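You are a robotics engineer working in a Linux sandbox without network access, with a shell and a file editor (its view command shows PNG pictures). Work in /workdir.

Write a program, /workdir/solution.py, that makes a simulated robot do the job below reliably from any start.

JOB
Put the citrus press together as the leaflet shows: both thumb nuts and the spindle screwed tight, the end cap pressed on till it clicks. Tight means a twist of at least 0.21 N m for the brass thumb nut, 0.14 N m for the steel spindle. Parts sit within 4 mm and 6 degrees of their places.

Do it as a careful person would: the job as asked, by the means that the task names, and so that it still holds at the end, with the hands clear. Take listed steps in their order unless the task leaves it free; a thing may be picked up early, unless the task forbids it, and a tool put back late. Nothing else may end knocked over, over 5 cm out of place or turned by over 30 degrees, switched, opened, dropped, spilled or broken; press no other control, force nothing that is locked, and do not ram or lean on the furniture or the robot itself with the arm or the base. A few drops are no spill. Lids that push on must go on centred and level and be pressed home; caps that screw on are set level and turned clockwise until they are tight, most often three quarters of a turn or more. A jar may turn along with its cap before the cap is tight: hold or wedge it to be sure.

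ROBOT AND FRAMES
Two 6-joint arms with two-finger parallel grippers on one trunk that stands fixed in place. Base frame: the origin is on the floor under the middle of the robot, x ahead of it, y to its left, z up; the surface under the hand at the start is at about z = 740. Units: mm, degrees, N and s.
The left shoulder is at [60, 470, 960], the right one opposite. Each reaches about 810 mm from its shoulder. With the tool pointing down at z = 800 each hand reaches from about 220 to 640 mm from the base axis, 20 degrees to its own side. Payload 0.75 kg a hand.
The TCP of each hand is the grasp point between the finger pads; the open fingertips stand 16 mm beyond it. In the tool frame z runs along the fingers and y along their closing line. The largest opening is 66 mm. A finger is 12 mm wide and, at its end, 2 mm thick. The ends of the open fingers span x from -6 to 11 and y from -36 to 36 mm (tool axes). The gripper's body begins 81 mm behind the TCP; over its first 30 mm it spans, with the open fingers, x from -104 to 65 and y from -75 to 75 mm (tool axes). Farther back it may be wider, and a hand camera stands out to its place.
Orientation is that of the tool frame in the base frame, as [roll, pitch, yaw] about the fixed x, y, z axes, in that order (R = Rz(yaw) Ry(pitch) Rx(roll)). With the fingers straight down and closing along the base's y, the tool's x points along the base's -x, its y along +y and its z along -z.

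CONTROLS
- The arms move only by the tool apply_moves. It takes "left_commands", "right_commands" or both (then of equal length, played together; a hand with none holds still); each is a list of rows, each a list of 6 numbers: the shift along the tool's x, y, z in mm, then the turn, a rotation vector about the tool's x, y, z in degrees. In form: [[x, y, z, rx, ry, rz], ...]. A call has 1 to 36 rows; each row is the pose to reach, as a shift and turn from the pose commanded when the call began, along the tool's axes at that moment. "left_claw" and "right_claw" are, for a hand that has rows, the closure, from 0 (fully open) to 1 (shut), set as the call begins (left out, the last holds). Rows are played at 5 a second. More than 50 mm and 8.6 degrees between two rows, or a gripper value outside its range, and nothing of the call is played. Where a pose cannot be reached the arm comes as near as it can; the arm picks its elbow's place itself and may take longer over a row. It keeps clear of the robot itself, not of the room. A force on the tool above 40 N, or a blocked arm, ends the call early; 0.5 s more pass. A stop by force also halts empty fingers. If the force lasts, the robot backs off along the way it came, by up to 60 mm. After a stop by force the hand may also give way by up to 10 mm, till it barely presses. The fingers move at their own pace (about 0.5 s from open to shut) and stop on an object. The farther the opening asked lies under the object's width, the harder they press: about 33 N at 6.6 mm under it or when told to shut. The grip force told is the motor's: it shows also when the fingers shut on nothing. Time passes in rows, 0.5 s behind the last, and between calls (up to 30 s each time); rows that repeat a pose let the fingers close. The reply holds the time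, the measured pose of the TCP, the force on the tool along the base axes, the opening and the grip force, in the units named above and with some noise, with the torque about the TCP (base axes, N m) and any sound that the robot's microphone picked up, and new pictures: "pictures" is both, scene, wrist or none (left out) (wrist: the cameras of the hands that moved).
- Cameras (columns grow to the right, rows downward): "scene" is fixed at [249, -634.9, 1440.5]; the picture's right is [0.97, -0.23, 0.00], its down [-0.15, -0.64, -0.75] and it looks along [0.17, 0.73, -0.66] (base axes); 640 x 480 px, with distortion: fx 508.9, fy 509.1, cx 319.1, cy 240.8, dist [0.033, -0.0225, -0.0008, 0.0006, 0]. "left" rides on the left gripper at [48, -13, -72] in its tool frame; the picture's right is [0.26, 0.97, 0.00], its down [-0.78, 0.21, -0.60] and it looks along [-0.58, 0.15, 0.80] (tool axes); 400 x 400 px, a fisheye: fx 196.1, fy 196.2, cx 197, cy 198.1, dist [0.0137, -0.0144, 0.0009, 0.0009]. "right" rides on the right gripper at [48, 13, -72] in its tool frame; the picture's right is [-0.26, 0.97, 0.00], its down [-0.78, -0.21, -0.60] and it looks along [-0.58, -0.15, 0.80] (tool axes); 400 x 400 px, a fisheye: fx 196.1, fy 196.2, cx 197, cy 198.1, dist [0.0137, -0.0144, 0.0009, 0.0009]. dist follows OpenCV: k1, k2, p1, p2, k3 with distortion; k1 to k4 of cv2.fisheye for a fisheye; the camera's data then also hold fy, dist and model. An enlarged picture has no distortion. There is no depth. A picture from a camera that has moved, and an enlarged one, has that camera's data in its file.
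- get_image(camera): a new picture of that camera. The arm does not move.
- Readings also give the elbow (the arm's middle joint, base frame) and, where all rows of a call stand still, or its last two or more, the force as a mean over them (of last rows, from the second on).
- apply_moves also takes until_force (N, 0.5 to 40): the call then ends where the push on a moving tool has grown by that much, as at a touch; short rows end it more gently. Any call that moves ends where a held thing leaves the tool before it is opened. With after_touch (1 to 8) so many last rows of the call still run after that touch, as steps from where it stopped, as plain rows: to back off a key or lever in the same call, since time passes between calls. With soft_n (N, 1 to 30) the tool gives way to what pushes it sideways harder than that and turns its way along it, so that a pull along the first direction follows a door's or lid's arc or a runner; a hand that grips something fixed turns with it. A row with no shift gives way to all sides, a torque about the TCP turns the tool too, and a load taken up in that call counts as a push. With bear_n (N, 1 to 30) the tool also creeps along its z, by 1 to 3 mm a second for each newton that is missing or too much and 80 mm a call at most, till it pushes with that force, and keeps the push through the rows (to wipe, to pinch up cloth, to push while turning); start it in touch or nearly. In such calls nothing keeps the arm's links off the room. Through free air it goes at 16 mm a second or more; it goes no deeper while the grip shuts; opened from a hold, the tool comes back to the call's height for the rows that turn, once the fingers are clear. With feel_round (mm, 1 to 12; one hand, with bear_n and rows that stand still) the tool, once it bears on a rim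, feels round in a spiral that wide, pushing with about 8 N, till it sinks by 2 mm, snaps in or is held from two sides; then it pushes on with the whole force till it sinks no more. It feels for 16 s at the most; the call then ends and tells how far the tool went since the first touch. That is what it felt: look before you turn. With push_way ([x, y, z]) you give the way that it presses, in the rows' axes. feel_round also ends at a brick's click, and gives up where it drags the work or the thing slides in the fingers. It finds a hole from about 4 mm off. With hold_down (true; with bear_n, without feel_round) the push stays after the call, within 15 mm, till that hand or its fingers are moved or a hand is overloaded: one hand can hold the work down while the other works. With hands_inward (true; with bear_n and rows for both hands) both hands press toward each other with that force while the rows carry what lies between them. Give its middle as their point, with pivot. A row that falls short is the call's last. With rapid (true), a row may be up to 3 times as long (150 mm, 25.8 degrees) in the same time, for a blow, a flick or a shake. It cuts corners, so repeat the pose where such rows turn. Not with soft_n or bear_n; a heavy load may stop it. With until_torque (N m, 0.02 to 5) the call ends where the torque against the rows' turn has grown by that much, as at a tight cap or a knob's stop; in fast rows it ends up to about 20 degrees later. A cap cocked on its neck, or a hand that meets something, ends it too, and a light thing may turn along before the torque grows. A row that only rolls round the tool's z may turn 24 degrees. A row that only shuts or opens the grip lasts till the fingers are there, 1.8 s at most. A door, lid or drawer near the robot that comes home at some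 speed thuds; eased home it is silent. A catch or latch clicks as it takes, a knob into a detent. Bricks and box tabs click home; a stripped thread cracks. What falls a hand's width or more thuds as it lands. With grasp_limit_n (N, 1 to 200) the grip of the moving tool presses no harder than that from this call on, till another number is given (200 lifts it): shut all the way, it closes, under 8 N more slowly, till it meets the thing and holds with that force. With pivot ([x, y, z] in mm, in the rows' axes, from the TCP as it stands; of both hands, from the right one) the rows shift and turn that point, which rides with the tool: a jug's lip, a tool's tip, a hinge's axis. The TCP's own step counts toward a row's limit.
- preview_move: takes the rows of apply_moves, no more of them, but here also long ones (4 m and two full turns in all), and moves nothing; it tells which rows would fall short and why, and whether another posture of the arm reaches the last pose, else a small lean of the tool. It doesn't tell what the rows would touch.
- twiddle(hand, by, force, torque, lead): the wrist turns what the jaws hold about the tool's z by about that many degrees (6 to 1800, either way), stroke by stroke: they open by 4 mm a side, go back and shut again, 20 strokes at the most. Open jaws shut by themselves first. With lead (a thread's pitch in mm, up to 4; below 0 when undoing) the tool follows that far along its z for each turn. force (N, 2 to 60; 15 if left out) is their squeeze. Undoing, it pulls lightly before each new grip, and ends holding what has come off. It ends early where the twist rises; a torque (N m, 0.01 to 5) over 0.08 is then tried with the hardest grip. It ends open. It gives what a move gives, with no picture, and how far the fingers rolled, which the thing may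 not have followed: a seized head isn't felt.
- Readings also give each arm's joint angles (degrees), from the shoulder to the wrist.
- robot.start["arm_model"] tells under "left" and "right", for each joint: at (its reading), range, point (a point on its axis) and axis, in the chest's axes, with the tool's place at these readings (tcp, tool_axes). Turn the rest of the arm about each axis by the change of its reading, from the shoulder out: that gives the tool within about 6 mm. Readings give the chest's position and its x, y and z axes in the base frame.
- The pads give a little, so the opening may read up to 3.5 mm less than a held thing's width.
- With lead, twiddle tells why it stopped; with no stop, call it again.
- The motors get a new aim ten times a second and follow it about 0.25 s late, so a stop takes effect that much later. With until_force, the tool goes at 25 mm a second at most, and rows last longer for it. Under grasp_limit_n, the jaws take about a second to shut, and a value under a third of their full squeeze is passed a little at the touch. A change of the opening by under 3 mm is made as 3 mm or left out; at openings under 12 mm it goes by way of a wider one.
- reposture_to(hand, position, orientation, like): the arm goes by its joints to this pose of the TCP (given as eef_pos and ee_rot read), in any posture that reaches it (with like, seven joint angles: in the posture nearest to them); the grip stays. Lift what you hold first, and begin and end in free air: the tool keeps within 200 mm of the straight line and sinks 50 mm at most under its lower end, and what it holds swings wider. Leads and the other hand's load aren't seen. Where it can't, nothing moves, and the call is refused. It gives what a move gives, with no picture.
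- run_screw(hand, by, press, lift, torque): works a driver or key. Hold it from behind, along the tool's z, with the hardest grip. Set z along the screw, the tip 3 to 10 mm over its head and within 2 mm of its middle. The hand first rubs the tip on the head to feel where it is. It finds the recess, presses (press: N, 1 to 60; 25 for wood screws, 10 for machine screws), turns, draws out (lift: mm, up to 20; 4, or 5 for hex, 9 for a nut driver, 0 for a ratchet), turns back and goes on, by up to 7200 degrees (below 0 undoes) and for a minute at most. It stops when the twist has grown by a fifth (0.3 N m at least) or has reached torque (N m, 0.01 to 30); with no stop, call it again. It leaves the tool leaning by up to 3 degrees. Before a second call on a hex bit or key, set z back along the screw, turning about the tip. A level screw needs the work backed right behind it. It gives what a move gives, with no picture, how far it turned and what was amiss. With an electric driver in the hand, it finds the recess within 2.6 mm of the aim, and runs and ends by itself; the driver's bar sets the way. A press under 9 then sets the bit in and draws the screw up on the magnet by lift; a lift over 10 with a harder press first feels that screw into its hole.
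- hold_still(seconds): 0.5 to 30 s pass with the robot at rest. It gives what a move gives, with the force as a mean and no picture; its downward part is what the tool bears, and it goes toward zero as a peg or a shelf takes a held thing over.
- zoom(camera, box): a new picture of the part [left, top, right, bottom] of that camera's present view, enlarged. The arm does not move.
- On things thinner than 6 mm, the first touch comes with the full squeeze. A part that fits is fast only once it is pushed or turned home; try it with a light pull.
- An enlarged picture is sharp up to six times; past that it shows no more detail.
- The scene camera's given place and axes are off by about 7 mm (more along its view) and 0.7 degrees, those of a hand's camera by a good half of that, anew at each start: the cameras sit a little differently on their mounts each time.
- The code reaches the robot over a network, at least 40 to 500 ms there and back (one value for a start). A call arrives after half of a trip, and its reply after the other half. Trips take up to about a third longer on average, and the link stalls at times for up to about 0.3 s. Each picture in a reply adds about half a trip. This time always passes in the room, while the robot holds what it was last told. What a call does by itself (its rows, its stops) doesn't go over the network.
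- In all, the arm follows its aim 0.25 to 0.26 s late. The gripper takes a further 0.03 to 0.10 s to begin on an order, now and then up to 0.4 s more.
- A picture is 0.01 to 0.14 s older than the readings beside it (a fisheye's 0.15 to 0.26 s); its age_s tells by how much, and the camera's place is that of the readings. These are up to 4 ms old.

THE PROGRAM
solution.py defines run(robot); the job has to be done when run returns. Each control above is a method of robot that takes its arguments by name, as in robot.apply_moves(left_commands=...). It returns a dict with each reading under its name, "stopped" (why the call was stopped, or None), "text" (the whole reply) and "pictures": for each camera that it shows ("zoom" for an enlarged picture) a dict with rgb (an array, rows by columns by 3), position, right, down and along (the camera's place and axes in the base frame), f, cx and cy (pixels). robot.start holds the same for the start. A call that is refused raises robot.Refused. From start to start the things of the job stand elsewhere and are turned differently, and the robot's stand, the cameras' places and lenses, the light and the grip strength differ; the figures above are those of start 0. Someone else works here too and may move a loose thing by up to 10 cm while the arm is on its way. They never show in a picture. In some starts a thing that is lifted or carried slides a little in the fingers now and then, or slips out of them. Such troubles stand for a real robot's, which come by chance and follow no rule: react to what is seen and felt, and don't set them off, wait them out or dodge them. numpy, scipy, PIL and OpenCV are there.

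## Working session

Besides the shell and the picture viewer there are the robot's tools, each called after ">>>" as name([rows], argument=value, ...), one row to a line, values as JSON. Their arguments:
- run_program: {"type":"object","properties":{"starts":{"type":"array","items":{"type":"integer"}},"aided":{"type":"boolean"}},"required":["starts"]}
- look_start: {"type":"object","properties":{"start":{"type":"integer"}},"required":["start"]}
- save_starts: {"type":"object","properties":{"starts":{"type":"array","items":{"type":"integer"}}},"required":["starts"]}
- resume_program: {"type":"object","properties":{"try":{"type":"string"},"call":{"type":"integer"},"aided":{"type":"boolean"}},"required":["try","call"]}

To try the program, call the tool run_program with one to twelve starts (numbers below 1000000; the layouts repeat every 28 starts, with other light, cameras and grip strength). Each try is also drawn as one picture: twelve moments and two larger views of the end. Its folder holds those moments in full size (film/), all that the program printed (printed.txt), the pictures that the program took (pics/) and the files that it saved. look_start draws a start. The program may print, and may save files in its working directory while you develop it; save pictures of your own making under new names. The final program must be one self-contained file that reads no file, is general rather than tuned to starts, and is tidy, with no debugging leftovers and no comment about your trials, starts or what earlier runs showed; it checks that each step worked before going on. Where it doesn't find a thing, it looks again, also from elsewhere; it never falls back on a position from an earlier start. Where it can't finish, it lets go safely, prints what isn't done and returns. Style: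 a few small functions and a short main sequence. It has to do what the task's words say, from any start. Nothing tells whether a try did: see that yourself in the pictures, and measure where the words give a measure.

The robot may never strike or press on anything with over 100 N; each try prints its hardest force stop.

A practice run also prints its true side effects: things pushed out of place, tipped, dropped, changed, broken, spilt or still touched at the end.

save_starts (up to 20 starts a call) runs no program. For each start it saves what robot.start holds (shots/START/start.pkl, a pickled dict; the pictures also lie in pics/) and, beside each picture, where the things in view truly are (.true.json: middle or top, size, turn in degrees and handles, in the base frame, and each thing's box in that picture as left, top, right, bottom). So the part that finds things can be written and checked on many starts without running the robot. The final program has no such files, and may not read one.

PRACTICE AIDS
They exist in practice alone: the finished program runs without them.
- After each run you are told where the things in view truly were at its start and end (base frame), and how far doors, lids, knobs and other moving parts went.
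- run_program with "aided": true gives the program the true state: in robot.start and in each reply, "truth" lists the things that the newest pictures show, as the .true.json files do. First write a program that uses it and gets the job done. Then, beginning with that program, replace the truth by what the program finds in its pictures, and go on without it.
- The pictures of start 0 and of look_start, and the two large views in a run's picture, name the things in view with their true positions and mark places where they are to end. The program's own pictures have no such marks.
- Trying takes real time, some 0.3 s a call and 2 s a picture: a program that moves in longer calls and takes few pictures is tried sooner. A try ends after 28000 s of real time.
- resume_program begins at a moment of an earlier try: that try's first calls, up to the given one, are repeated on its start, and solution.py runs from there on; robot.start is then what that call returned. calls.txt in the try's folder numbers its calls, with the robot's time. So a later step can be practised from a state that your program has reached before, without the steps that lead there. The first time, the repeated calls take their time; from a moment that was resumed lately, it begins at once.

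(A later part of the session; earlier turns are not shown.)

```bash
cd /workdir && wc -l src/*.py dev/*.py && cat src/a_geometry.py src/b_shapes.py
```

```text
  115 src/a_geometry.py
  134 src/b_shapes.py
   74 src/c_parts.py
   73 src/d_robot.py
  124 src/e_belief.py
  189 src/f_pictures.py
   61 src/g_arm.py
   96 src/h_search.py
   65 src/i_world.py
   32 dev/calib.py
   21 dev/e1.py
   36 dev/e2.py
   13 dev/e3.py
   29 dev/e4.py
   36 dev/e5.py
   43 dev/exp.py
   34 dev/kin.py
   13 dev/lib.py
   39 dev/models.py
   26 dev/pfit.py
   13 dev/plot.py
   22 dev/show.py
    5 dev/t1.py
   19 dev/t2.py
   47 dev/t3.py
   29 dev/t4.py
   27 dev/t5.py
   10 dev/t6.py
    6 dev/t7.py
   39 dev/u1.py
   16 dev/u2.py
  130 dev/vis.py
 1616 total
"""Put the citrus press together.

Every part has a shape model whose edges are fitted to the pictures. One Kalman filter
holds the parts' poses together with the errors of the joints and cameras, so each look
also calibrates the robot. Grasps and ways are checked against the same models.
Units are mm and degrees; a pose is a 4 x 4 matrix; a twist is a shift and a rotation
vector along a pose's own axes.
"""
import itertools
from collections import namedtuple

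import cv2
import numpy as np
from scipy.ndimage import maximum_filter
from scipy.spatial import ConvexHull
from scipy.spatial.transform import Rotation

TABLE = 740.0
UP = np.array([0.0, 0.0, 1.0])


class Trouble(Exception):
    """A step did not work."""


# ---------------------------------------------------------------- geometry

norm = np.linalg.norm


def unit(v):
    return v / np.maximum(norm(v, axis=-1, keepdims=True), 1e-9)


def pose(shift=(0, 0, 0), turn=(0, 0, 0)):
    T = np.eye(4)
    T[:3, :3] = cv2.Rodrigues(np.radians(np.asarray(turn, float)))[0]
    T[:3, 3] = shift
    return T


def about(axis, angle):
    """A turn about the x, y or z axis."""
    i, j = {"x": (1, 2), "y": (2, 0), "z": (0, 1)}[axis]
    T = np.eye(4)
    T[i, i] = T[j, j] = np.cos(np.radians(angle))
    T[j, i] = np.sin(np.radians(angle))
    T[i, j] = -T[j, i]
    return T


def shift(x=0, y=0, z=0):
    T = np.eye(4)
    T[:3, 3] = x, y, z
    return T


def inv(T):
    out = np.eye(4)
    out[:3, :3] = T[:3, :3].T
    out[:3, 3] = -T[:3, 3] @ T[:3, :3]
    return out


def carry(T, points):
    return np.asarray(points) @ T[:3, :3].T + T[:3, 3]


def twist(A, B):
    """The twist that takes pose A to pose B."""
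    D = inv(A) @ B
    return np.r_[D[:3, 3], np.degrees(Rotation.from_matrix(D[:3, :3]).as_rotvec())]


def moved(T, by):
    return T @ pose(by[:3], by[3:])


def transfer(T):
    """Maps a frame's twist to that of a frame fixed to it at T."""
    R = T[:3, :3].T
    return np.block([[R, np.radians(R @ np.cross(np.eye(3), T[:3, 3]).T)], [np.zeros((3, 3)), R]])


def angle(a, b):
    return np.degrees(np.arccos(np.clip(unit(a) @ unit(b), -1, 1)))


def heading(v):
    return np.degrees(np.arctan2(v[1], v[0]))


def leaning(place, yaw=0, tilt=0, spin=0):
    """A tool pose whose fingers lean from straight down toward the heading yaw."""
    return shift(*place) @ about("z", yaw) @ about("y", 180 - tilt) @ about("z", spin)


def pointing(place, target, spin=0):
    way = np.subtract(target, place)
    return leaning(place, heading(way), angle(way, -UP), spin)


def spread(mm, degrees):
    """Covariance of a twist; each argument is one number or three."""
    return np.diag(np.r_[np.broadcast_to(mm, 3), np.broadcast_to(degrees, 3)] ** 2.0)


def grid(*axes):
    return np.stack(np.meshgrid(*axes, indexing="ij"), -1).reshape(-1, len(axes))


def ramp(x, zero, one):
    return np.clip((x - zero) / (one - zero), 0, 1)


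# ---------------------------------------------------------------- shapes
# Edges are rows of a point and its tangent, a skin is rows of a point and its normal.

RAY_STEPS = np.r_[np.arange(0.8, 8, 0.8), np.arange(8, 60, 2.0), np.arange(60, 260, 4.0)]


def segment(a, b, step):
    way = np.subtract(b, a)
    count = int(norm(way) / step + 0.5)
    share = (np.arange(count)[:, None] + 0.5) / max(count, 1)
    return np.c_[a + share * way, np.tile(unit(way), (count, 1))]


def circle(x, radius, z, step, y=0):
    count = max(12, int(2 * np.pi * radius / step))
    a = (np.arange(count) + 0.5) * 2 * np.pi / count
    c, s = np.cos(a), np.sin(a)
    return np.c_[x + radius * c, y + radius * s, np.full(count, z), -s, c, np.zeros(count)]


class Solid:
    def hides(self, points, eye):
        way = eye - points
        far = norm(way, axis=1, keepdims=True)
        steps = np.minimum(RAY_STEPS, far)[..., None]
        return self.holds(points[:, None] + steps * (way / far)[:, None]).any(1)


class Lathe(Solid):
    """A turned solid: a closed (radius, height) outline about an upright axis at x."""

    def __init__(self, outline, x=0):
        self.x, self.outline = x, np.array(outline, float)
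        self.sides = np.roll(self.outline, -1, 0) - self.outline
        self.normals = unit(self.sides[:, ::-1] * [1, -1])
        self.sharp = (self.normals * np.roll(self.normals, 1, 0)).sum(1) < 0.82
        self.bottom = self.outline[:, 1].min() - 1
        cells = (self.outline - [0, self.bottom]) * 4
        section = np.zeros(cells.max(0)[::-1].astype(int) + 5, np.uint8)
        cv2.fillPoly(section, [np.int32(np.round(cells * 16))], 1, shift=4)
        self.section = cv2.erode(section, np.ones((3, 3))) > 0

    def holds(self, points):
        rows, columns = self.section.shape
        r = np.hypot(points[..., 0] - self.x, points[..., 1]) * 4 + 0.5
        z = (points[..., 2] - self.bottom) * 4 + 0.5
        return self.section[np.clip(z, 0, rows - 1).astype(int), np.minimum(r, columns - 1).astype(int)]

    def skin(self, step):
        rows = []
        for corner, side, (nr, nz) in zip(self.outline, self.sides, self.normals):
            for share in np.arange(0.5, max(1, round(norm(side) / step))) / max(1, round(norm(side) / step)):
                r, z = corner + share * side
                ring = circle(self.x, r, z, step)
                rows.append(np.c_[ring[:, :3], nr * ring[:, 4], -nr * ring[:, 3], np.full(len(ring), nz)])
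        return np.vstack(rows)

    def edges(self, eye, step):
        eye = eye - [self.x, 0, 0]
        far, rows = np.hypot(*eye[:2]), []
        for k, ((r, z), (dr, dz), (nr, nz)) in enumerate(zip(self.outline, self.sides, self.normals)):
            if r > 0:
                ring = circle(self.x, r, z, step)
                outward = ring[:, 4] * eye[0] - ring[:, 3] * eye[1] - r
                one, other = (n[0] * outward + n[1] * (eye[2] - z) > 0 for n in self.normals[[k - 1, k]])
                rows.append(ring[one | other if self.sharp[k] else one ^ other])
            grazing = nr * r - nz * (eye[2] - z)
            if abs(grazing) < nr * far:
                for a in np.radians(heading(eye)) + np.array([-1, 1]) * np.arccos(grazing / (nr * far)):
                    c, s = np.cos(a), np.sin(a)
                    start = np.array([self.x + r * c, r * s, z])
                    rows.append(segment(start, start + [dr * c, dr * s, dz], step))
        return np.vstack(rows)


def tube(inner, outer, length):
    return Lathe([(inner, 0), (outer, 0), (outer, length), (inner, length)])


class Slab(Solid):
    """A block lying on z = 0, with holes (x, y, radius, height of the floor)."""

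    def __init__(self, length, width, height, holes):
        self.size, self.holes = np.array([length / 2, width / 2, height]), holes

    def holds(self, points):
        x, y, z = np.moveaxis(points, -1, 0)
        inside = (abs(x) < self.size[0] - 0.2) & (abs(y) < self.size[1] - 0.2)
        inside &= (z > 0.2) & (z < self.size[2] - 0.2)
        for hx, hy, radius, floor in self.holes:
            inside &= (np.hypot(x - hx, y - hy) > radius + 0.2) | (z < floor - 0.2)
        return inside

    def skin(self, step):
        low, rows = self.size * [-1, -1, 0], []
        for axis, (level, sign) in itertools.product(range(3), ((low, -1), (self.size, 1))):
            ticks = [np.linspace(a + 1, b - 1, int((b - a) / step) + 2) for a, b in zip(low, self.size)]
            ticks[axis] = [level[axis]]
            face, normal = grid(*ticks), sign * np.eye(3)[axis]
            face = face[self.holds(face - normal)]
            rows.append(np.c_[face, np.tile(normal, (len(face), 1))])
        return np.vstack(rows)

    def edges(self, eye, step):
        corners = grid([-1, 1], [-1, 1], [0, 1]) * self.size
        rows = [segment(a, b, step) for a, b in itertools.combinations(corners, 2) if (a != b).sum() == 1]
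        rows += [circle(x, r, z, step / 1.5, y) for x, y, r, floor in self.holes for z in (floor, self.size[2])]
        return np.vstack(rows)


class Hull:
    """A convex solid round the given corners."""

    def __init__(self, corners):
        self.corners = np.array(corners, float)
        self.planes = np.unique(ConvexHull(self.corners).equations.round(5), axis=0)
        self.middle = (self.corners.min(0) + self.corners.max(0)) / 2
        self.radius = norm(self.corners - self.middle, axis=1).max()

    def beyond(self, points):
        return points @ self.planes[:, :3].T + self.planes[:, 3]

    def hides(self, points, eye):
        near, far = self.beyond(points), self.beyond(eye)
        crossing = near / np.where(abs(near - far) < 1e-9, 1e-9, near - far)
        enters = np.where(near > 0, np.where(far > 0, 2, crossing), 0).max(1)
        leaves = np.where((far > 0) & (near <= 0), crossing, 1).min(1)
        return (enters < leaves) & (far.max() > 3)


def box(xs, ys, zs):
    return Hull(grid(xs, ys, zs))
```

```bash
cd /workdir && cat src/c_parts.py src/d_robot.py
```

```text
# ---------------------------------------------------------------- the parts

COLUMN = 58.0  # from the base's middle to each column
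TIP = 235.0  # height of the columns
RACK_HOLES = [(-30, y, 11.8, 5) for y in (-81, -27, 27, 81)] + [(50, 50, 22.8, 5), (50, -50, 6.3, 5)]


class Kind:
    """Shape and colour of a part. Its origin is the middle of its underside as assembled."""

    def __init__(self, name, colour, solids, count=1, symmetry=0):
        self.name, self.colour, self.solids, self.count = name, colour, solids, count
        self.symmetry = symmetry  # the turn after which it looks the same; 0 for a round part
        self.skin = np.vstack([solid.skin(5) for solid in solids])
        low, high = self.skin[:, :3].min(0), self.skin[:, :3].max(0)
        self.bounds = box(*np.c_[low, high])
        self.height, self.radius = high[2], norm(self.skin[:, :2], axis=1).max()

    def rests(self):
        """The poses in which it may lie on z = 0, its middle over the origin; the upright one first."""
        upright = [np.eye(4)]
        if self.symmetry:
            return upright
        outline = np.vstack([self.solids[0].outline * [sign, 1] for sign in (1, -1)])
        hull, lying = ConvexHull(outline), []
        for (a, b), (nr, nz, offset) in zip(outline[hull.simplices], hull.equations):
            if nr > -1e-6 and nz > -0.99 and norm(a - b) > 12:
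                T = shift(z=-offset) @ about("y", 90 + heading((nr, nz)))
                lying.append(shift(-carry(T, self.bounds.middle)[0]) @ T)
        return upright + lying

    def hides(self, points, eye):
        hidden = self.bounds.hides(points, eye)
        hidden[hidden] = np.any([solid.hides(points[hidden], eye) for solid in self.solids], 0)
        return hidden

    def edges(self, eye, step):
        rows = np.vstack([solid.edges(eye, step) for solid in self.solids])
        return rows[~np.any([solid.hides(rows[:, :3], eye) for solid in self.solids], 0)]


def bar(width, height, hole, middle_hole=None):
    holes = [(-COLUMN, 0, hole, 0), (COLUMN, 0, hole, 0)]
    return Slab(152, width, height, holes + ([(0, 0, middle_hole, 0)] if middle_hole else []))


def column(x):
    return Lathe([(0, 20), (6, 20), (6, 206.5), (4, 206.5), (4, 234), (3, TIP), (0, TIP)], x)


BASE = Kind("base", "red", [Slab(170, 110, 20, [(0, 0, 29.8, 15)]), column(-COLUMN), column(COLUMN)], symmetry=180)
RACK = Kind("rack", "pine", [Slab(200, 210, 35, RACK_HOLES)], symmetry=360)
DISH = Kind("drip dish", "black", [Lathe([(0, 0), (29, 0), (29, 14), (25.4, 14), (25.4, 3), (0, 3)])])
BEAKER = Kind("beaker", "steel", [Lathe([(0, 0), (22.5, 0), (28, 60), (26.6, 60), (21.2, 2), (0, 2)])])
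SLEEVE = Kind("sleeve", "black", [tube(6.6, 11, 85)], count=2)
BRACKET = Kind("bracket", "red", [bar(58, 8, 6.8, 22.2)], symmetry=180)
CONE = Kind("juice cone", "steel", [
    Lathe([(4, 0), (7, 0), (20, 19.5), (29, 19.5), (29, 29), (19.3, 29), (18.3, 28), (18.3, 21)])])
SIEVE = Kind("pip sieve", "brass", [
    Lathe([(0, 0), (17, 0), (17, 7), (27, 7), (27, 16), (15.6, 16), (15.6, 9), (0, 9)])])
REAMER = Kind("reamer", "white", [
    Lathe([(0, 0), (14, 0), (14, 6), (18, 6), (18, 11), (16.5, 19), (13.5, 26), (9, 31.5), (3.5, 35), (0, 35)])])
SPRING = Kind("spring", "steel", [tube(8, 9.8, 55)], count=2)
PLATE = Kind("press plate", "steel", [
    bar(30, 8, 6.8), Lathe([(0, 0), (28, 0), (28, 4), (27, 10), (20, 16.5), (11, 21), (0, 22)])], symmetry=180)
BRIDGE = Kind("bridge", "red", [bar(30, 14, 4.5, 5.5)], symmetry=180)
NUT = Kind("thumb nut", "brass", [Lathe([(4.2, 0), (9, 0), (9, 5.5), (14.7, 5.5), (14.7, 15), (4.2, 15)])], count=2)
SPINDLE = Kind("spindle", "steel", [
    Lathe([(0, 0), (4.8, 0), (4.8, 27.5), (13, 27.5), (13, 43), (5, 43), (5, 67), (0, 67)])])
WHEEL = Kind("handwheel", "black", [tube(5.5, 27.4, 11.5)])
CAP = Kind("end cap", "red", [Lathe([(5, 0), (10, 0), (10, 13), (7, 17), (0, 17), (0, 12), (5, 12)])])
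KINDS = [BASE, RACK, DISH, BEAKER, SLEEVE, BRACKET, CONE, SIEVE, REAMER, SPRING, PLATE, BRIDGE, NUT, SPINDLE, WHEEL, CAP]


# ---------------------------------------------------------------- the robot's build
# Joints: waist, shoulder, elbow, forearm roll, wrist, hand roll.

SIDES = {"left": 1, "right": -1}
UPPER_ARM, ELBOW_BEND, FOREARM, HAND = 305.85, 11.23, 300.0, 199.7
JOINT_RANGE = np.array([[-175, -104, 2, -175, -105, -175], [175, 70, 178, 175, 126, 175]])
JOINT_AXES = [2, 1, 1, 2, 1, 2]
OPEN = 66.0
FINGERTIP = 16.0
ARM_HULLS = {1: box((-35, 35), (-30, 30), (0, 320)), 2: box((-28, 28), (-38, 38), (-30, 300)),
             4: box((-25, 25), (-30, 30), (-20, 70))}
PLATFORM = box((-250, 200), (-620, 620), (780, 835))


def shoulder(side):
    return np.array([60.0, 470.0 * side, 960.0])


def links(side, q):
    """The frames of the six joints and of the tool."""
    frames = [shift(*shoulder(side)) @ about("z", q[0])]
    for length, axis, turn in ((0, "y", q[1] + ELBOW_BEND), (UPPER_ARM, "y", q[2] - ELBOW_BEND),
                               (FOREARM, "z", q[3]), (0, "y", q[4]), (0, "z", q[5]), (HAND, "z", 0)):
        frames.append(frames[-1] @ shift(z=length) @ about(axis, turn))
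    return frames


def tool_at(side, q):
    return links(side, q)[-1]


def jacobian(side, q):
    """The tool's twist for a degree of each joint."""
    *frames, tool = links(side, q)
    return np.array([transfer(inv(F) @ tool)[:, 3 + axis] for F, axis in zip(frames, JOINT_AXES)]).T


def postures(side, T):
    """Both sets of joint angles, elbow up, that put the tool at T, or as near as the arm is long."""
    wrist = T[:3, 3] - HAND * T[:3, 2] - shoulder(side)
    bend = np.arccos(np.clip((wrist @ wrist - UPPER_ARM ** 2 - FOREARM ** 2) / (2 * UPPER_ARM * FOREARM), -1, 1))
    raised = angle(wrist, UP) - np.degrees(np.arctan2(FOREARM * np.sin(bend), UPPER_ARM + FOREARM * np.cos(bend)))
    R = inv(about("z", heading(wrist)) @ about("y", raised + np.degrees(bend))) @ T
    q = np.array([heading(wrist), raised - ELBOW_BEND, np.degrees(bend) + ELBOW_BEND,
                  heading(R[:2, 2]), angle(R[:3, 2], UP), heading([-R[2, 0], R[2, 1]])])
    flipped = np.r_[q[:3], q[3] % 360 - 180, -q[4], q[5] % 360 - 180]
    return [q, flipped]


def weight_on_joints(q):
    """Roughly the torque of the arm's own weight on the shoulder and the elbow, in N m."""
    elbow, wrist, tool = (links(1, np.r_[0, q[1:]])[k][0, 3] - 60 for k in (2, 3, 6))
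    beyond = 1.1 * wrist + 0.35 * tool
    return 9.81e-3 * np.array([0, beyond + 0.82 * elbow, beyond - 1.45 * elbow, 0, 0, 0])


def finger(sign, gap):
    sections = (((-4, 8), (0, 2), FINGERTIP), ((-25, 30), (3, 22), -48), ((-16, 20), (3, 24), -82))
    return Hull([(x, sign * (gap / 2 + y), z) for xs, ys, z in sections for x in xs for y in ys])


def gripper(side, gap, built={}):
    """The hand as convex pieces in the tool's frame; the two fingers come first."""
    key = side, round(gap)
    if key not in built:
        built[key] = [finger(1, key[1]), finger(-1, key[1]),
                      box((-16, 20), (-75, 75), (-104, -81)), box((-32, 30), (-28, 28), (-165, -95)),
                      Hull(grid([-104, -111], [-25, 25], [-96, -128]).tolist() + grid([-62], [-25, 25], [-118]).tolist()
                           + grid([-30], [-25, 25], [-125, -150]).tolist()),
                      box((20, 68), sorted((-side * 27, -side * 1)), (-92, -68))]
    return built[key]
```

```bash
cd /workdir && cat src/e_belief.py src/f_pictures.py
```

```text
# ---------------------------------------------------------------- what is known

class Node:
    """A pose relative to a parent node, or to the room, whose error the belief tracks."""

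    def __init__(self, local=np.eye(4), parent=None):
        self.local, self.parent = local, parent

    @property
    def pose(self):
        return self.parent.pose @ self.local if self.parent else self.local

    def slopes(self):
        """How the pose's twist follows from the errors of the nodes: {node: 6 x 6}."""
        return {**(chain(transfer(self.local), self.parent.slopes()) if self.parent else {}), self: np.eye(6)}

    def correct(self, by):
        self.local = moved(self.local, by)


class Thing(Node):
    def __init__(self, kind):
        super().__init__()
        self.kind = kind

    @property
    def middle(self):
        return carry(self.pose, self.kind.bounds.middle)


class JointErrors:
    def __init__(self):
        self.value = np.zeros(6)

    def correct(self, by):
        self.value = self.value + by


class Stance(Node):
    """The true tool pose for one reading: the joints are off by a fixed amount and give under weight."""

    def __init__(self, arm, joints):
        super().__init__()
        self.arm, self.joints, self.weight = arm, joints, weight_on_joints(joints)

    @property
    def true_joints(self):
        return self.joints + self.arm.offsets.value + self.arm.give.value * self.weight

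    @property
    def pose(self):
        return tool_at(self.arm.side, self.true_joints) @ self.local

    def slopes(self):
        J = jacobian(self.arm.side, self.true_joints)
        return {self.arm.offsets: J, self.arm.give: J * self.weight, self: np.eye(6)}


def chain(matrix, slopes):
    return {node: matrix @ slope for node, slope in slopes.items()}


def relative(frame, node):
    """The pose of node as seen from frame, and its slopes."""
    T = inv(frame.pose) @ node.pose
    slopes = chain(-transfer(T), frame.slopes())
    for other, slope in node.slopes().items():
        slopes[other] = slopes.get(other, 0) + slope
    return T, slopes


class Belief:
    """An extended Kalman filter over nodes with six unknowns each."""

    def __init__(self):
        self.nodes, self.cov = [], np.zeros((0, 0))

    def rows(self, slopes):
        return np.hstack([slopes.get(node, np.zeros((6, 6))) for node in self.nodes] + [np.zeros((6, 0))])

    def doubt(self, slopes):
        J = self.rows(slopes)
        return J @ self.cov @ J.T

    def define(self, node, noise, slopes=None):
        """Gives node a new error: a blend of present errors, plus noise."""
        J = self.rows(slopes or {})
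        cross = J @ self.cov
        self.cov = np.block([[self.cov, cross.T], [cross, cross @ J.T + noise]])
        self.nodes.append(node)
        if self.nodes.count(node) > 1:
            self.forget(node)
        return node

    def forget(self, node):
        k = self.nodes.index(node)
        block = slice(6 * k, 6 * k + 6)
        self.cov = np.delete(np.delete(self.cov, block, 0), block, 1)
        del self.nodes[k]

    def attach(self, node, parent, noise):
        """Leaves node where it is, but lets it ride on parent from now on."""
        node.local, slopes = relative(parent, node)
        node.parent = parent
        self.define(node, noise, slopes)

    def measure(self, frame, node, seen, weight, pull=0):
        """Takes in that node is at the pose seen from frame. weight is that pose's inverse
        covariance, pull the slope that the evidence still has there."""
        total = np.zeros(len(self.cov))
        for _ in range(4):
            T, slopes = relative(frame, node)
            J = self.rows(slopes)
            gain = self.cov @ J.T @ np.linalg.inv(np.eye(6) + weight @ J @ self.cov @ J.T)
            change = gain @ (weight @ (twist(T, seen) + J @ total) + pull) - total
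            total += change
            for each, by in zip(self.nodes, change.reshape(-1, 6)):
                each.correct(by)
            if abs(change).max() < 0.3:
                break
        self.cov = self.cov - gain @ weight @ J @ self.cov
        self.cov = (self.cov + self.cov.T) / 2


# ---------------------------------------------------------------- pictures

def camera_pose(picture):
    axes = np.array([picture["right"], picture["down"], picture["along"]]).T
    return pose(picture["position"], np.degrees(Rotation.from_matrix(axes).as_rotvec()))


def whole_view_pixels(picture, points):
    """Where points in a camera's frame lie in its whole, distorted picture."""
    across = np.hypot(points[:, 0], points[:, 1]) + 1e-9
    off = np.minimum(np.arctan2(across, points[:, 2]), 1.3)
    off = off if picture.get("model") == "fisheye" else np.tan(off)
    off = off * (1 + picture["dist"][0] * off ** 2)
    return points[:, :2] * (picture["f"] * off / across)[:, None] + [picture["cx"], picture["cy"]]


def tints(rgb):
    """Per pixel: red and blue against green, and brightness, as logarithms."""
    r, g, b = np.moveaxis(np.float32(rgb) + 8, -1, 0)
    return np.log(np.stack([r / g, b / g, (r + g + b) / 3], -1))


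def wood_tint(images):
    pixels = np.vstack([tints(image[::3, ::3]).reshape(-1, 3) for image in images])
    red, blue, _ = pixels.T
    wood = pixels[(red - blue > 0.3) & (abs(red + 0.7 * blue) < 0.2)]
    return np.median(wood[wood[:, 2] > np.percentile(wood[:, 2], 30)], 0)


def likeness(colour, tint):
    """From 0 to 1: how well tints, taken relative to the table's, go with a part's colour."""
    red, blue, bright = np.moveaxis(tint, -1, 0)
    redness = red + 0.7 * blue
    grey = ramp(blue - red, 0.18, 0.4) * ramp(abs(redness), 0.25, 0.15)
    return {"red": ramp(redness, 0.12, 0.28),
            "brass": ramp(-redness, 0.09, 0.2),
            "pine": ramp(0.2 * bright - redness, -0.03, 0.12) * ramp(blue - red, 0.45, 0.3),
            "black": np.maximum(grey * ramp(bright, 0, -0.4), ramp(bright, -0.8, -1.1) * ramp(redness, 0.25, 0.15)),
            "white": ramp(blue - red, 0.15, 0.35) * ramp(bright, -0.3, 0),
            "steel": grey}[colour]


class Camera:
    """A camera at one moment: its mount, on the stance of an arm or fixed in the room."""

    def __init__(self, mount, wood, stance=None):
        self.mount, self.wood, self.stance = mount, wood, stance

    @property
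    def pose(self):
        return self.stance.pose @ self.mount.local if self.stance else self.mount.local

    def slopes(self):
        carried = chain(transfer(self.mount.local), self.stance.slopes()) if self.stance else {}
        return {**carried, self.mount: np.eye(6)}


class View:
    """An enlarged picture, the camera that took it, and the pieces of the robot at that time."""

    def __init__(self, picture, camera, robot_pieces):
        self.camera, self.robot_pieces = camera, robot_pieces
        self.focal, self.centre = picture["f"], np.array([picture["cx"], picture["cy"]])
        self.size = np.array(np.shape(picture["rgb"])[1::-1])
        self.image = cv2.GaussianBlur(np.float32(picture["rgb"]), (0, 0), 0.8)
        self.level = cv2.GaussianBlur(self.image.mean(2), (0, 0), 2.5) + 30
        self.ridges, self.clear = self.ridge_maps(), None

    def project(self, points):
        return points[..., :2] / np.maximum(points[..., 2:], 1) * self.focal + self.centre

    def shows(self, pixels):
        return ((pixels > 3) & (pixels < self.size - 4)).all(-1)

    def trace(self, T, edges):
        """Pixels and normals of the edges of a part at T in the camera's frame."""
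        pixels = self.project(carry(T, edges[:, :3]))
        along = unit(self.project(carry(T, edges[:, :3] + 0.2 * edges[:, 3:])) - pixels)
        return pixels, along[:, ::-1] * [1, -1]

    def ridge_maps(self):
        """For eight directions, how much more of an edge lies at each pixel than round about."""
        gx, gy = (cv2.Sobel(self.image, cv2.CV_32F, *d) / (4 * self.level[..., None]) for d in ((1, 0), (0, 1)))
        xx, xy, yy = (gx * gx).sum(2), (gx * gy).sum(2), (gy * gy).sum(2)
        total, maps = xx + yy + 1e-6, []
        for a in np.arange(8, dtype=np.float32) * np.float32(np.pi / 8):
            share = (np.cos(a) ** 2 * xx + np.sin(2 * a) * xy + np.sin(a) ** 2 * yy) / total
            ridge = cv2.blur(cv2.dilate(total / (total + 0.02) * np.square(share * share), None), (3, 3))
            maps.append(np.int8(127 * (ridge - cv2.blur(ridge, (31, 31)))))
        return np.array(maps)

    def edginess(self, pixels, normals):
        direction = np.round(np.arctan2(normals[:, 1], normals[:, 0]) * 8 / np.pi).astype(int) % 8
        x, y = np.moveaxis(np.clip(pixels + 0.5, 0, self.size - 1).astype(int), -1, 0)
        return self.ridges[direction, y, x] / 127

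    def snap(self, pixels, normals, reach):
        """How far along each normal the nearest strong edge lies, and how strong it is."""
        offsets = np.arange(-reach - 1, reach + 1.01, 0.5)
        lines = pixels[:, None] + offsets[:, None] * normals[:, None]
        aside = normals[:, None, ::-1] * [1.5, -1.5]
        profile = sum(cv2.remap(self.image, np.float32(lines + k * aside), None, cv2.INTER_LINEAR,
                                borderMode=cv2.BORDER_REPLICATE) for k in (-1, 0, 1)) / 3
        x, y = pixels.astype(int).T
        rise = norm(profile[:, 4:] - profile[:, :-4], axis=2) / self.level[y, x, None]
        before, here, after, offsets = rise[:, :-2], rise[:, 1:-1], rise[:, 2:], offsets[3:-3]
        merit = ((here >= before) & (here > after)) * np.minimum(here, 0.6) * np.exp(-(offsets / reach) ** 2)
        best = np.arange(len(pixels)), merit.argmax(1)
        a, b, c, found = before[best], here[best], after[best], merit[best] > 0
        return offsets[best[1]] + found * 0.25 * (a - c) / np.minimum(a - 2 * b + c, -1e-6), found * ramp(b, 0.04, 0.24)

    def visible(self, points, others):
        """Which of these points of the room are neither behind the robot nor behind the other things."""
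        eye, free = self.camera.pose[:3, 3], np.ones(len(points), bool)
        for T, shape in self.robot_pieces + [(thing.pose, thing.kind) for thing in others]:
            back = inv(T)
            free[free] = ~shape.hides(carry(back, points[free]), carry(back, eye))
        return free

    def tints_at(self, points):
        """The tints at points of the room, and whether the picture shows them clear of the robot."""
        C = self.camera.pose
        if self.clear is None:
            columns, rows = (np.arange(4, n + 8, 8) for n in self.size)
            rays = grid(columns - self.centre[0], rows - self.centre[1], [self.focal]) @ C[:3, :3].T
            ends = C[:3, 3] + rays * ((TABLE - C[2, 3]) / np.minimum(rays[:, 2], -10))[:, None]
            self.clear = cv2.erode(np.uint8(self.visible(ends, []).reshape(len(columns), -1)), None) > 0
        pixels = self.project(carry(inv(C), points))
        x, y = np.clip(pixels + 0.5, 0, self.size - 1).astype(int).T
        shown = self.shows(pixels) & self.clear[x // 8, y // 8]
        return tints(self.image[y[shown], x[shown]]) - self.camera.wood, shown

    def edges_of(self, kind, T, others, gap=4):
        """The edges that a part at T in the camera's frame shows, about gap pixels apart."""
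        edges = kind.edges(inv(T)[:3, 3], max(0.4, gap * max(T[2, 3], 40) / self.focal))
        edges = edges[self.shows(self.project(carry(T, edges[:, :3])))]
        return edges[self.visible(carry(self.camera.pose @ T, edges[:, :3]), others)]

    def pixel_slopes(self, T, points):
        """For each point of a part at T: its pixel's motion for the part's twist, 2 x 6."""
        steps = [self.project(carry(moved(T, step), points)) for step in np.eye(6) * 0.01]
        return (np.stack(steps, -1) - self.project(carry(T, points))[..., None]) * 100


Sighting = namedtuple("Sighting", "pose weight pull found count surprise")


def slide(view, edges, T, doubt):
    """The twist that moves the edges, within the doubt, to where the picture has most like them."""
    pixels, normals = view.trace(T, edges)
    J = view.pixel_slopes(T, edges[:, :3]).mean(0)
    scatter = J @ doubt @ J.T + np.eye(2)
    reach = min(int(3 * np.sqrt(scatter.diagonal().max())), 45)
    offsets = grid(*[np.arange(-reach, reach + 1, 1 + reach // 20)] * 2)
    unlikely = ((offsets @ np.linalg.inv(scatter)) * offsets).sum(1)
    thin = slice(None, None, 1 + len(pixels) // 150)
    merit = view.edginess(pixels[thin] + offsets[:, None], normals[thin]).mean(1) - 0.005 * unlikely
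    return doubt @ J.T @ np.linalg.solve(scatter, offsets[merit.argmax()])


def fit(view, kind, expected, doubt, others):
    """Fits a part's edges to the picture. Gives its pose in the camera's frame, with the
    share of its edges that were found; or None where too little of it shows."""
    edges = view.edges_of(kind, expected, others)
    if len(edges) < 15:
        return None
    by, prior = slide(view, edges, expected, doubt), np.linalg.inv(doubt)
    for step, reach in enumerate((5, 4, 3, 2, 2)):
        T = moved(expected, by)
        edges = view.edges_of(kind, T, others) if step in (0, 3) else edges
        edges = edges[view.shows(view.project(carry(T, edges[:, :3])))]
        if len(edges) < 15:
            return None
        pixels, normals = view.trace(T, edges)
        misses, strength = view.snap(pixels, normals, reach)
        J, change = np.einsum("ni,nij->nj", normals, view.pixel_slopes(T, edges[:, :3])), np.zeros(6)
        for width in np.array([0.6, 0.4, 0.3, 0.3]) * reach:
            weights = strength / (1 + ((misses - J @ change) / width) ** 2) ** 2
            weight = J.T @ (J * weights[:, None])
            change = np.linalg.solve(weight + prior, J.T @ (weights * misses) - prior @ by)
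        by = by + change
    sight = unit(inv(T)[:3, 3])
    slack = spread(0.1, 0.1)
    slack[:3, :3] += (0.004 * norm(T[:3, 3])) ** 2 * np.outer(sight, sight)
    found = (strength * (abs(misses - J @ change) < 1)).mean()
    soften = np.linalg.inv(np.eye(6) + weight @ slack)
    return Sighting(moved(expected, by), soften @ weight, soften @ prior @ by, found, len(edges), np.sqrt(by @ prior @ by))
```

```bash
cd /workdir && cat src/g_arm.py src/h_search.py src/i_world.py
```

```text
# ---------------------------------------------------------------- the arms

STANCE_DOUBT = spread(0.7, 0.12)


def read_pose(reply, name):
    turn = Rotation.from_euler("xyz", reply[name + "_ee_rot"], degrees=True).as_rotvec()
    return pose(reply[name + "_eef_pos"], np.degrees(turn))


class Arm:
    """One arm. Its pose is where the tool truly is, as far as that is known."""

    def __init__(self, world, name):
        self.world, self.name, self.side = world, name, SIDES[name]
        belief, start = world.belief, world.robot.start
        self.signs = np.array([-self.side, 1, 1, -self.side, 1, -self.side])
        self.offsets = belief.define(JointErrors(), spread(3, 3))
        self.give = belief.define(JointErrors(), spread((0, 0.08, 0.08), 0))
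        self.given_mount = inv(read_pose(start, name)) @ camera_pose(start["pictures"][name])
        self.mount = belief.define(Node(self.given_mount), spread(3, 0.4))
        self.stances, self.held = [], None
        self.read(start)
        self.command = self.joints

    @property
    def pose(self):
        return self.stances[-1].pose

    @property
    def joints(self):
        return self.stances[-1].joints

    def slopes(self):
        return self.stances[-1].slopes()

    def read(self, reply):
        self.gap = reply[self.name + "_finger_gap"]
        self.stand(np.delete(reply[self.name + "_joint angles"], 2) * self.signs, read_pose(reply, self.name))

    def stand(self, joints, read):
        """Starts a new stance where the tool has moved. Its error is like the last one's if that is near."""
        J = jacobian(self.side, joints) * np.repeat([1, 3], 3)[:, None]
        miss = twist(tool_at(self.side, joints), read) * np.repeat([1, 3], 3)
        joints = joints + np.linalg.solve(J.T @ J + 0.5 * np.eye(6), J.T @ miss)
        change = abs(joints - self.joints).max() if self.stances else np.inf
        if change > 0.02:
            kept, stance = np.exp(-change / 25), Stance(self, joints)
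            slopes = {last: kept * np.eye(6) for last in self.stances[-1:]}
            for last in slopes:
                stance.correct(kept * twist(np.eye(4), last.local))
            self.stances.append(self.world.belief.define(stance, (1 - kept ** 2) * STANCE_DOUBT, slopes))
        if len(self.stances) > 12:
            self.world.belief.forget(self.stances.pop(0))

    def pieces(self, joints=None, gap=None):
        """The arm as (pose, hull) pairs, fingers first; as it stands, or at these true joint angles."""
        frames = links(self.side, self.stances[-1].true_joints if joints is None else joints)
        hand = gripper(self.side, self.gap if gap is None else gap)
        return [(frames[6], hull) for hull in hand] + [(frames[k], hull) for k, hull in ARM_HULLS.items()]


# ---------------------------------------------------------------- searching the table

CELL = 3.0
WHOLE_TABLE = np.array([[200.0, -560.0], [800.0, 560.0]])


def colour_map(views, colour, area, height):
    """Seen from above: how much each cell of the area has that colour at that height."""
    xs, ys = (np.arange(a, b, CELL) for a, b in area.T)
    cells = grid(xs, ys, [TABLE + height])
    total, weight = np.zeros(len(cells)), np.full(len(cells), 0.1)
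    for view in views:
        tint, shown = view.tints_at(cells)
        steep = unit(view.camera.pose[:3, 3] - cells[shown])[:, 2] ** 2
        total[shown] += steep * likeness(colour, tint)
        weight[shown] += steep
    return np.float32(total / weight).reshape(len(xs), len(ys))


def footprint(kind, T):
    """A filter that answers to the part's outline from above and against what lies round it."""
    spots = np.round(carry(T, kind.skin[:, :3])[:, :2] / CELL).astype(int)
    half = abs(spots).max() + 4
    inside = np.zeros((2 * half + 1, 2 * half + 1), np.float32)
    inside[tuple((spots + half).T)] = 1
    inside = cv2.morphologyEx(inside, cv2.MORPH_CLOSE, None)
    around = cv2.dilate(inside, None, iterations=3) - cv2.dilate(inside, None)
    return inside / inside.sum() - 0.7 * around / around.sum()


def yaws_of(kind, rest):
    return np.arange(0, kind.symmetry or (1 if abs(rest[2, 2]) > 0.99 else 360), 12 if kind.symmetry else 20)


def colour_hints(kind, rest, views, area, taken):
    """Likely places of a part by its colour alone: (strength, x and y, yaw)."""
    top = min(carry(rest, kind.solids[0].skin(10)[:, :3])[:, 2].max(), 60)
    evidence = colour_map(views, kind.colour, area, top if kind.symmetry else 0.75 * top)
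    yaws = yaws_of(kind, rest)
    answers = np.array([cv2.filter2D(evidence, -1, footprint(kind, about("z", yaw) @ rest)) for yaw in yaws])
    best, hints = answers.max(0), []
    places = grid(*[np.arange(n) for n in best.shape]) * CELL + area[0]
    merit = best.ravel() * ~taken(places)
    while len(hints) < 3 + 2 * kind.count and merit.max() > max([0.06] + [0.3 * hint[0] for hint in hints]):
        k = merit.argmax()
        hints.append((merit[k], places[k], yaws[answers.reshape(len(yaws), -1)[:, k].argmax()]))
        merit[norm(places - places[k], axis=1) < 12 + kind.radius / 3] = 0
    return hints


def edge_vote(kind, T, views, others, lifts=(0,)):
    """Shifts a part about T to where the views show most of its edges: (merit, pose)."""
    steps = np.arange(-1, 1.01, 1.5 / (9 + kind.radius / 6)) * (9 + kind.radius / 6)
    offsets, middle = grid(steps, steps, lifts), carry(T, kind.bounds.middle)
    total, count = np.zeros((len(steps), len(steps), len(lifts))), 30
    for view in views:
        back = inv(view.camera.pose)
        here = view.project(carry(back, middle))
        if (abs(here - view.size / 2) > view.size / 2 + 0.5 * kind.radius * view.focal / carry(back, middle)[2]).any():
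            continue
        edges = view.edges_of(kind, back @ T, others, gap=4 + kind.radius / 12)
        if len(edges):
            pixels, normals = view.trace(back @ T, edges)
            slid = view.project(carry(back, middle + offsets)) - here
            votes = view.edginess(pixels + slid[:, None], normals).sum(1).reshape(total.shape)
            total += (votes + maximum_filter(votes, (3, 3, 1))) / 2
            count += len(edges)
    return total.max() / count, shift(*offsets[total.argmax()]) @ T


def candidates(kind, views, area, others, odd=False):
    """Poses where the views may show a part, as (merit, pose), best first. With odd it may
    also have fallen over or lie on something."""
    def taken(places):
        points = np.c_[places, np.full(len(places), TABLE)]
        near = [(thing.kind.bounds.beyond(carry(inv(thing.pose), points + [0, 0, thing.middle[2] - TABLE])) < 0).all(1)
                for thing in others if not odd or thing.kind.colour == kind.colour]
        return np.any(near + [np.zeros(len(places), bool)], 0)

    found = []
    for rest in kind.rests()[:None if odd else 1 + (kind is SPINDLE)]:
        for strength, place, yaw in colour_hints(kind, rest, views, area, taken):
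            def vote(place, yaw, lifts=(0,)):
                T = shift(*place, TABLE) @ about("z", yaw) @ rest
                return (*edge_vote(kind, T, views, others, lifts), yaw)

            yaws = yaw + np.arange(0, kind.symmetry, 90) if kind.symmetry else yaws_of(kind, rest)
            lifts = np.arange(0, 20, 2.5) if odd and len(yaws) == 1 else (0,)
            best = max((vote(place, yaw, lifts) for yaw in yaws), key=lambda v: v[0])
            for step in (6, 3, 1.5) if len(yaws) > 1 else ():
                place = carry(best[1], kind.bounds.middle)[:2]
                best = max([best, vote(place, best[2] - step), vote(place, best[2] + step)], key=lambda v: v[0])
            found.append((best[0] + 0.25 * min(strength, 0.6), best[1]))
    return sorted(found, key=lambda v: -v[0])


# ---------------------------------------------------------------- looking

class World:
    """The robot, the things on the table, and what is known of both."""

    def __init__(self, robot):
        self.robot, self.belief, self.things = robot, Belief(), []
        self.table = self.belief.define(Node(shift(z=TABLE)), spread((0, 0, 0.5), (0.03, 0.03, 0)))
        self.scene = self.belief.define(Node(camera_pose(robot.start["pictures"]["scene"])), spread(9, 0.8))
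        self.arms = {name: Arm(self, name) for name in SIDES}
        self.wood = {name: wood_tint([picture["rgb"]]) for name, picture in robot.start["pictures"].items()}

    def call(self, control, **arguments):
        reply = getattr(self.robot, control)(**arguments)
        for arm in self.arms.values():
            arm.read(reply)
        return reply

    def camera(self, name):
        arm = self.arms.get(name)
        return Camera(arm.mount, self.wood[name], arm.stances[-1]) if arm else Camera(self.scene, self.wood[name])

    def robot_pieces(self):
        return [piece for arm in self.arms.values() for piece in arm.pieces()] + [(np.eye(4), PLATFORM)]

    def zoom(self, name, points, margin=4):
        """A view of these points from that camera; None if they lie outside its picture."""
        whole = self.robot.start["pictures"][name]
        size = np.array(np.shape(whole["rgb"])[1::-1])
        pixels = whole_view_pixels(whole, carry(inv(self.camera(name).pose), points))
        low, high = np.clip(pixels.min(0) - margin, 0, size), np.clip(pixels.max(0) + margin, 0, size)
        if min(high - low) < 2 * margin:
            return None
        half = size * np.clip(max((high - low) / size), 1 / 6, 0.75) / 2
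        middle = np.clip((low + high) / 2, half, size - half)
        reply = self.robot.zoom(camera=name, box=[int(v) for v in (*(middle - half), *(middle + half))])
        return self.view(name, reply["pictures"]["zoom"])

    def view(self, name, picture):
        arm = self.arms.get(name)
        if arm:
            arm.stand(arm.joints, camera_pose(picture) @ inv(arm.given_mount))
        return View(picture, self.camera(name), self.robot_pieces())

    def settle(self, thing, T, mm=0.5, degrees=0.5, level=True):
        """Notes that a thing rests on the table at about T."""
        thing.parent, thing.local = self.table, inv(self.table.pose) @ T
        noise = spread((mm, mm, 0.1), (0.1, 0.1, degrees)) if level else spread(mm, degrees)
        turned = transfer(inv(shift(*thing.middle)) @ T)
        self.belief.define(thing, turned @ noise @ turned.T)

    def sight(self, view, thing, extra=spread(0.3, 0.3)):
        expected, slopes = relative(view.camera, thing)
        others = [other for other in self.things if other is not thing]
        return fit(view, thing.kind, expected, 2 * self.belief.doubt(slopes) + extra, others)

    def refine(self, view, thing, least=0.4):
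        """Corrects the belief by the thing's edges in this view. Tells whether they were found."""
        seen = self.sight(view, thing)
        if seen is None or seen.found < least or seen.surprise > 5:
            return False
        self.belief.measure(view.camera, thing, seen.pose, seen.weight, seen.pull)
        return True
```

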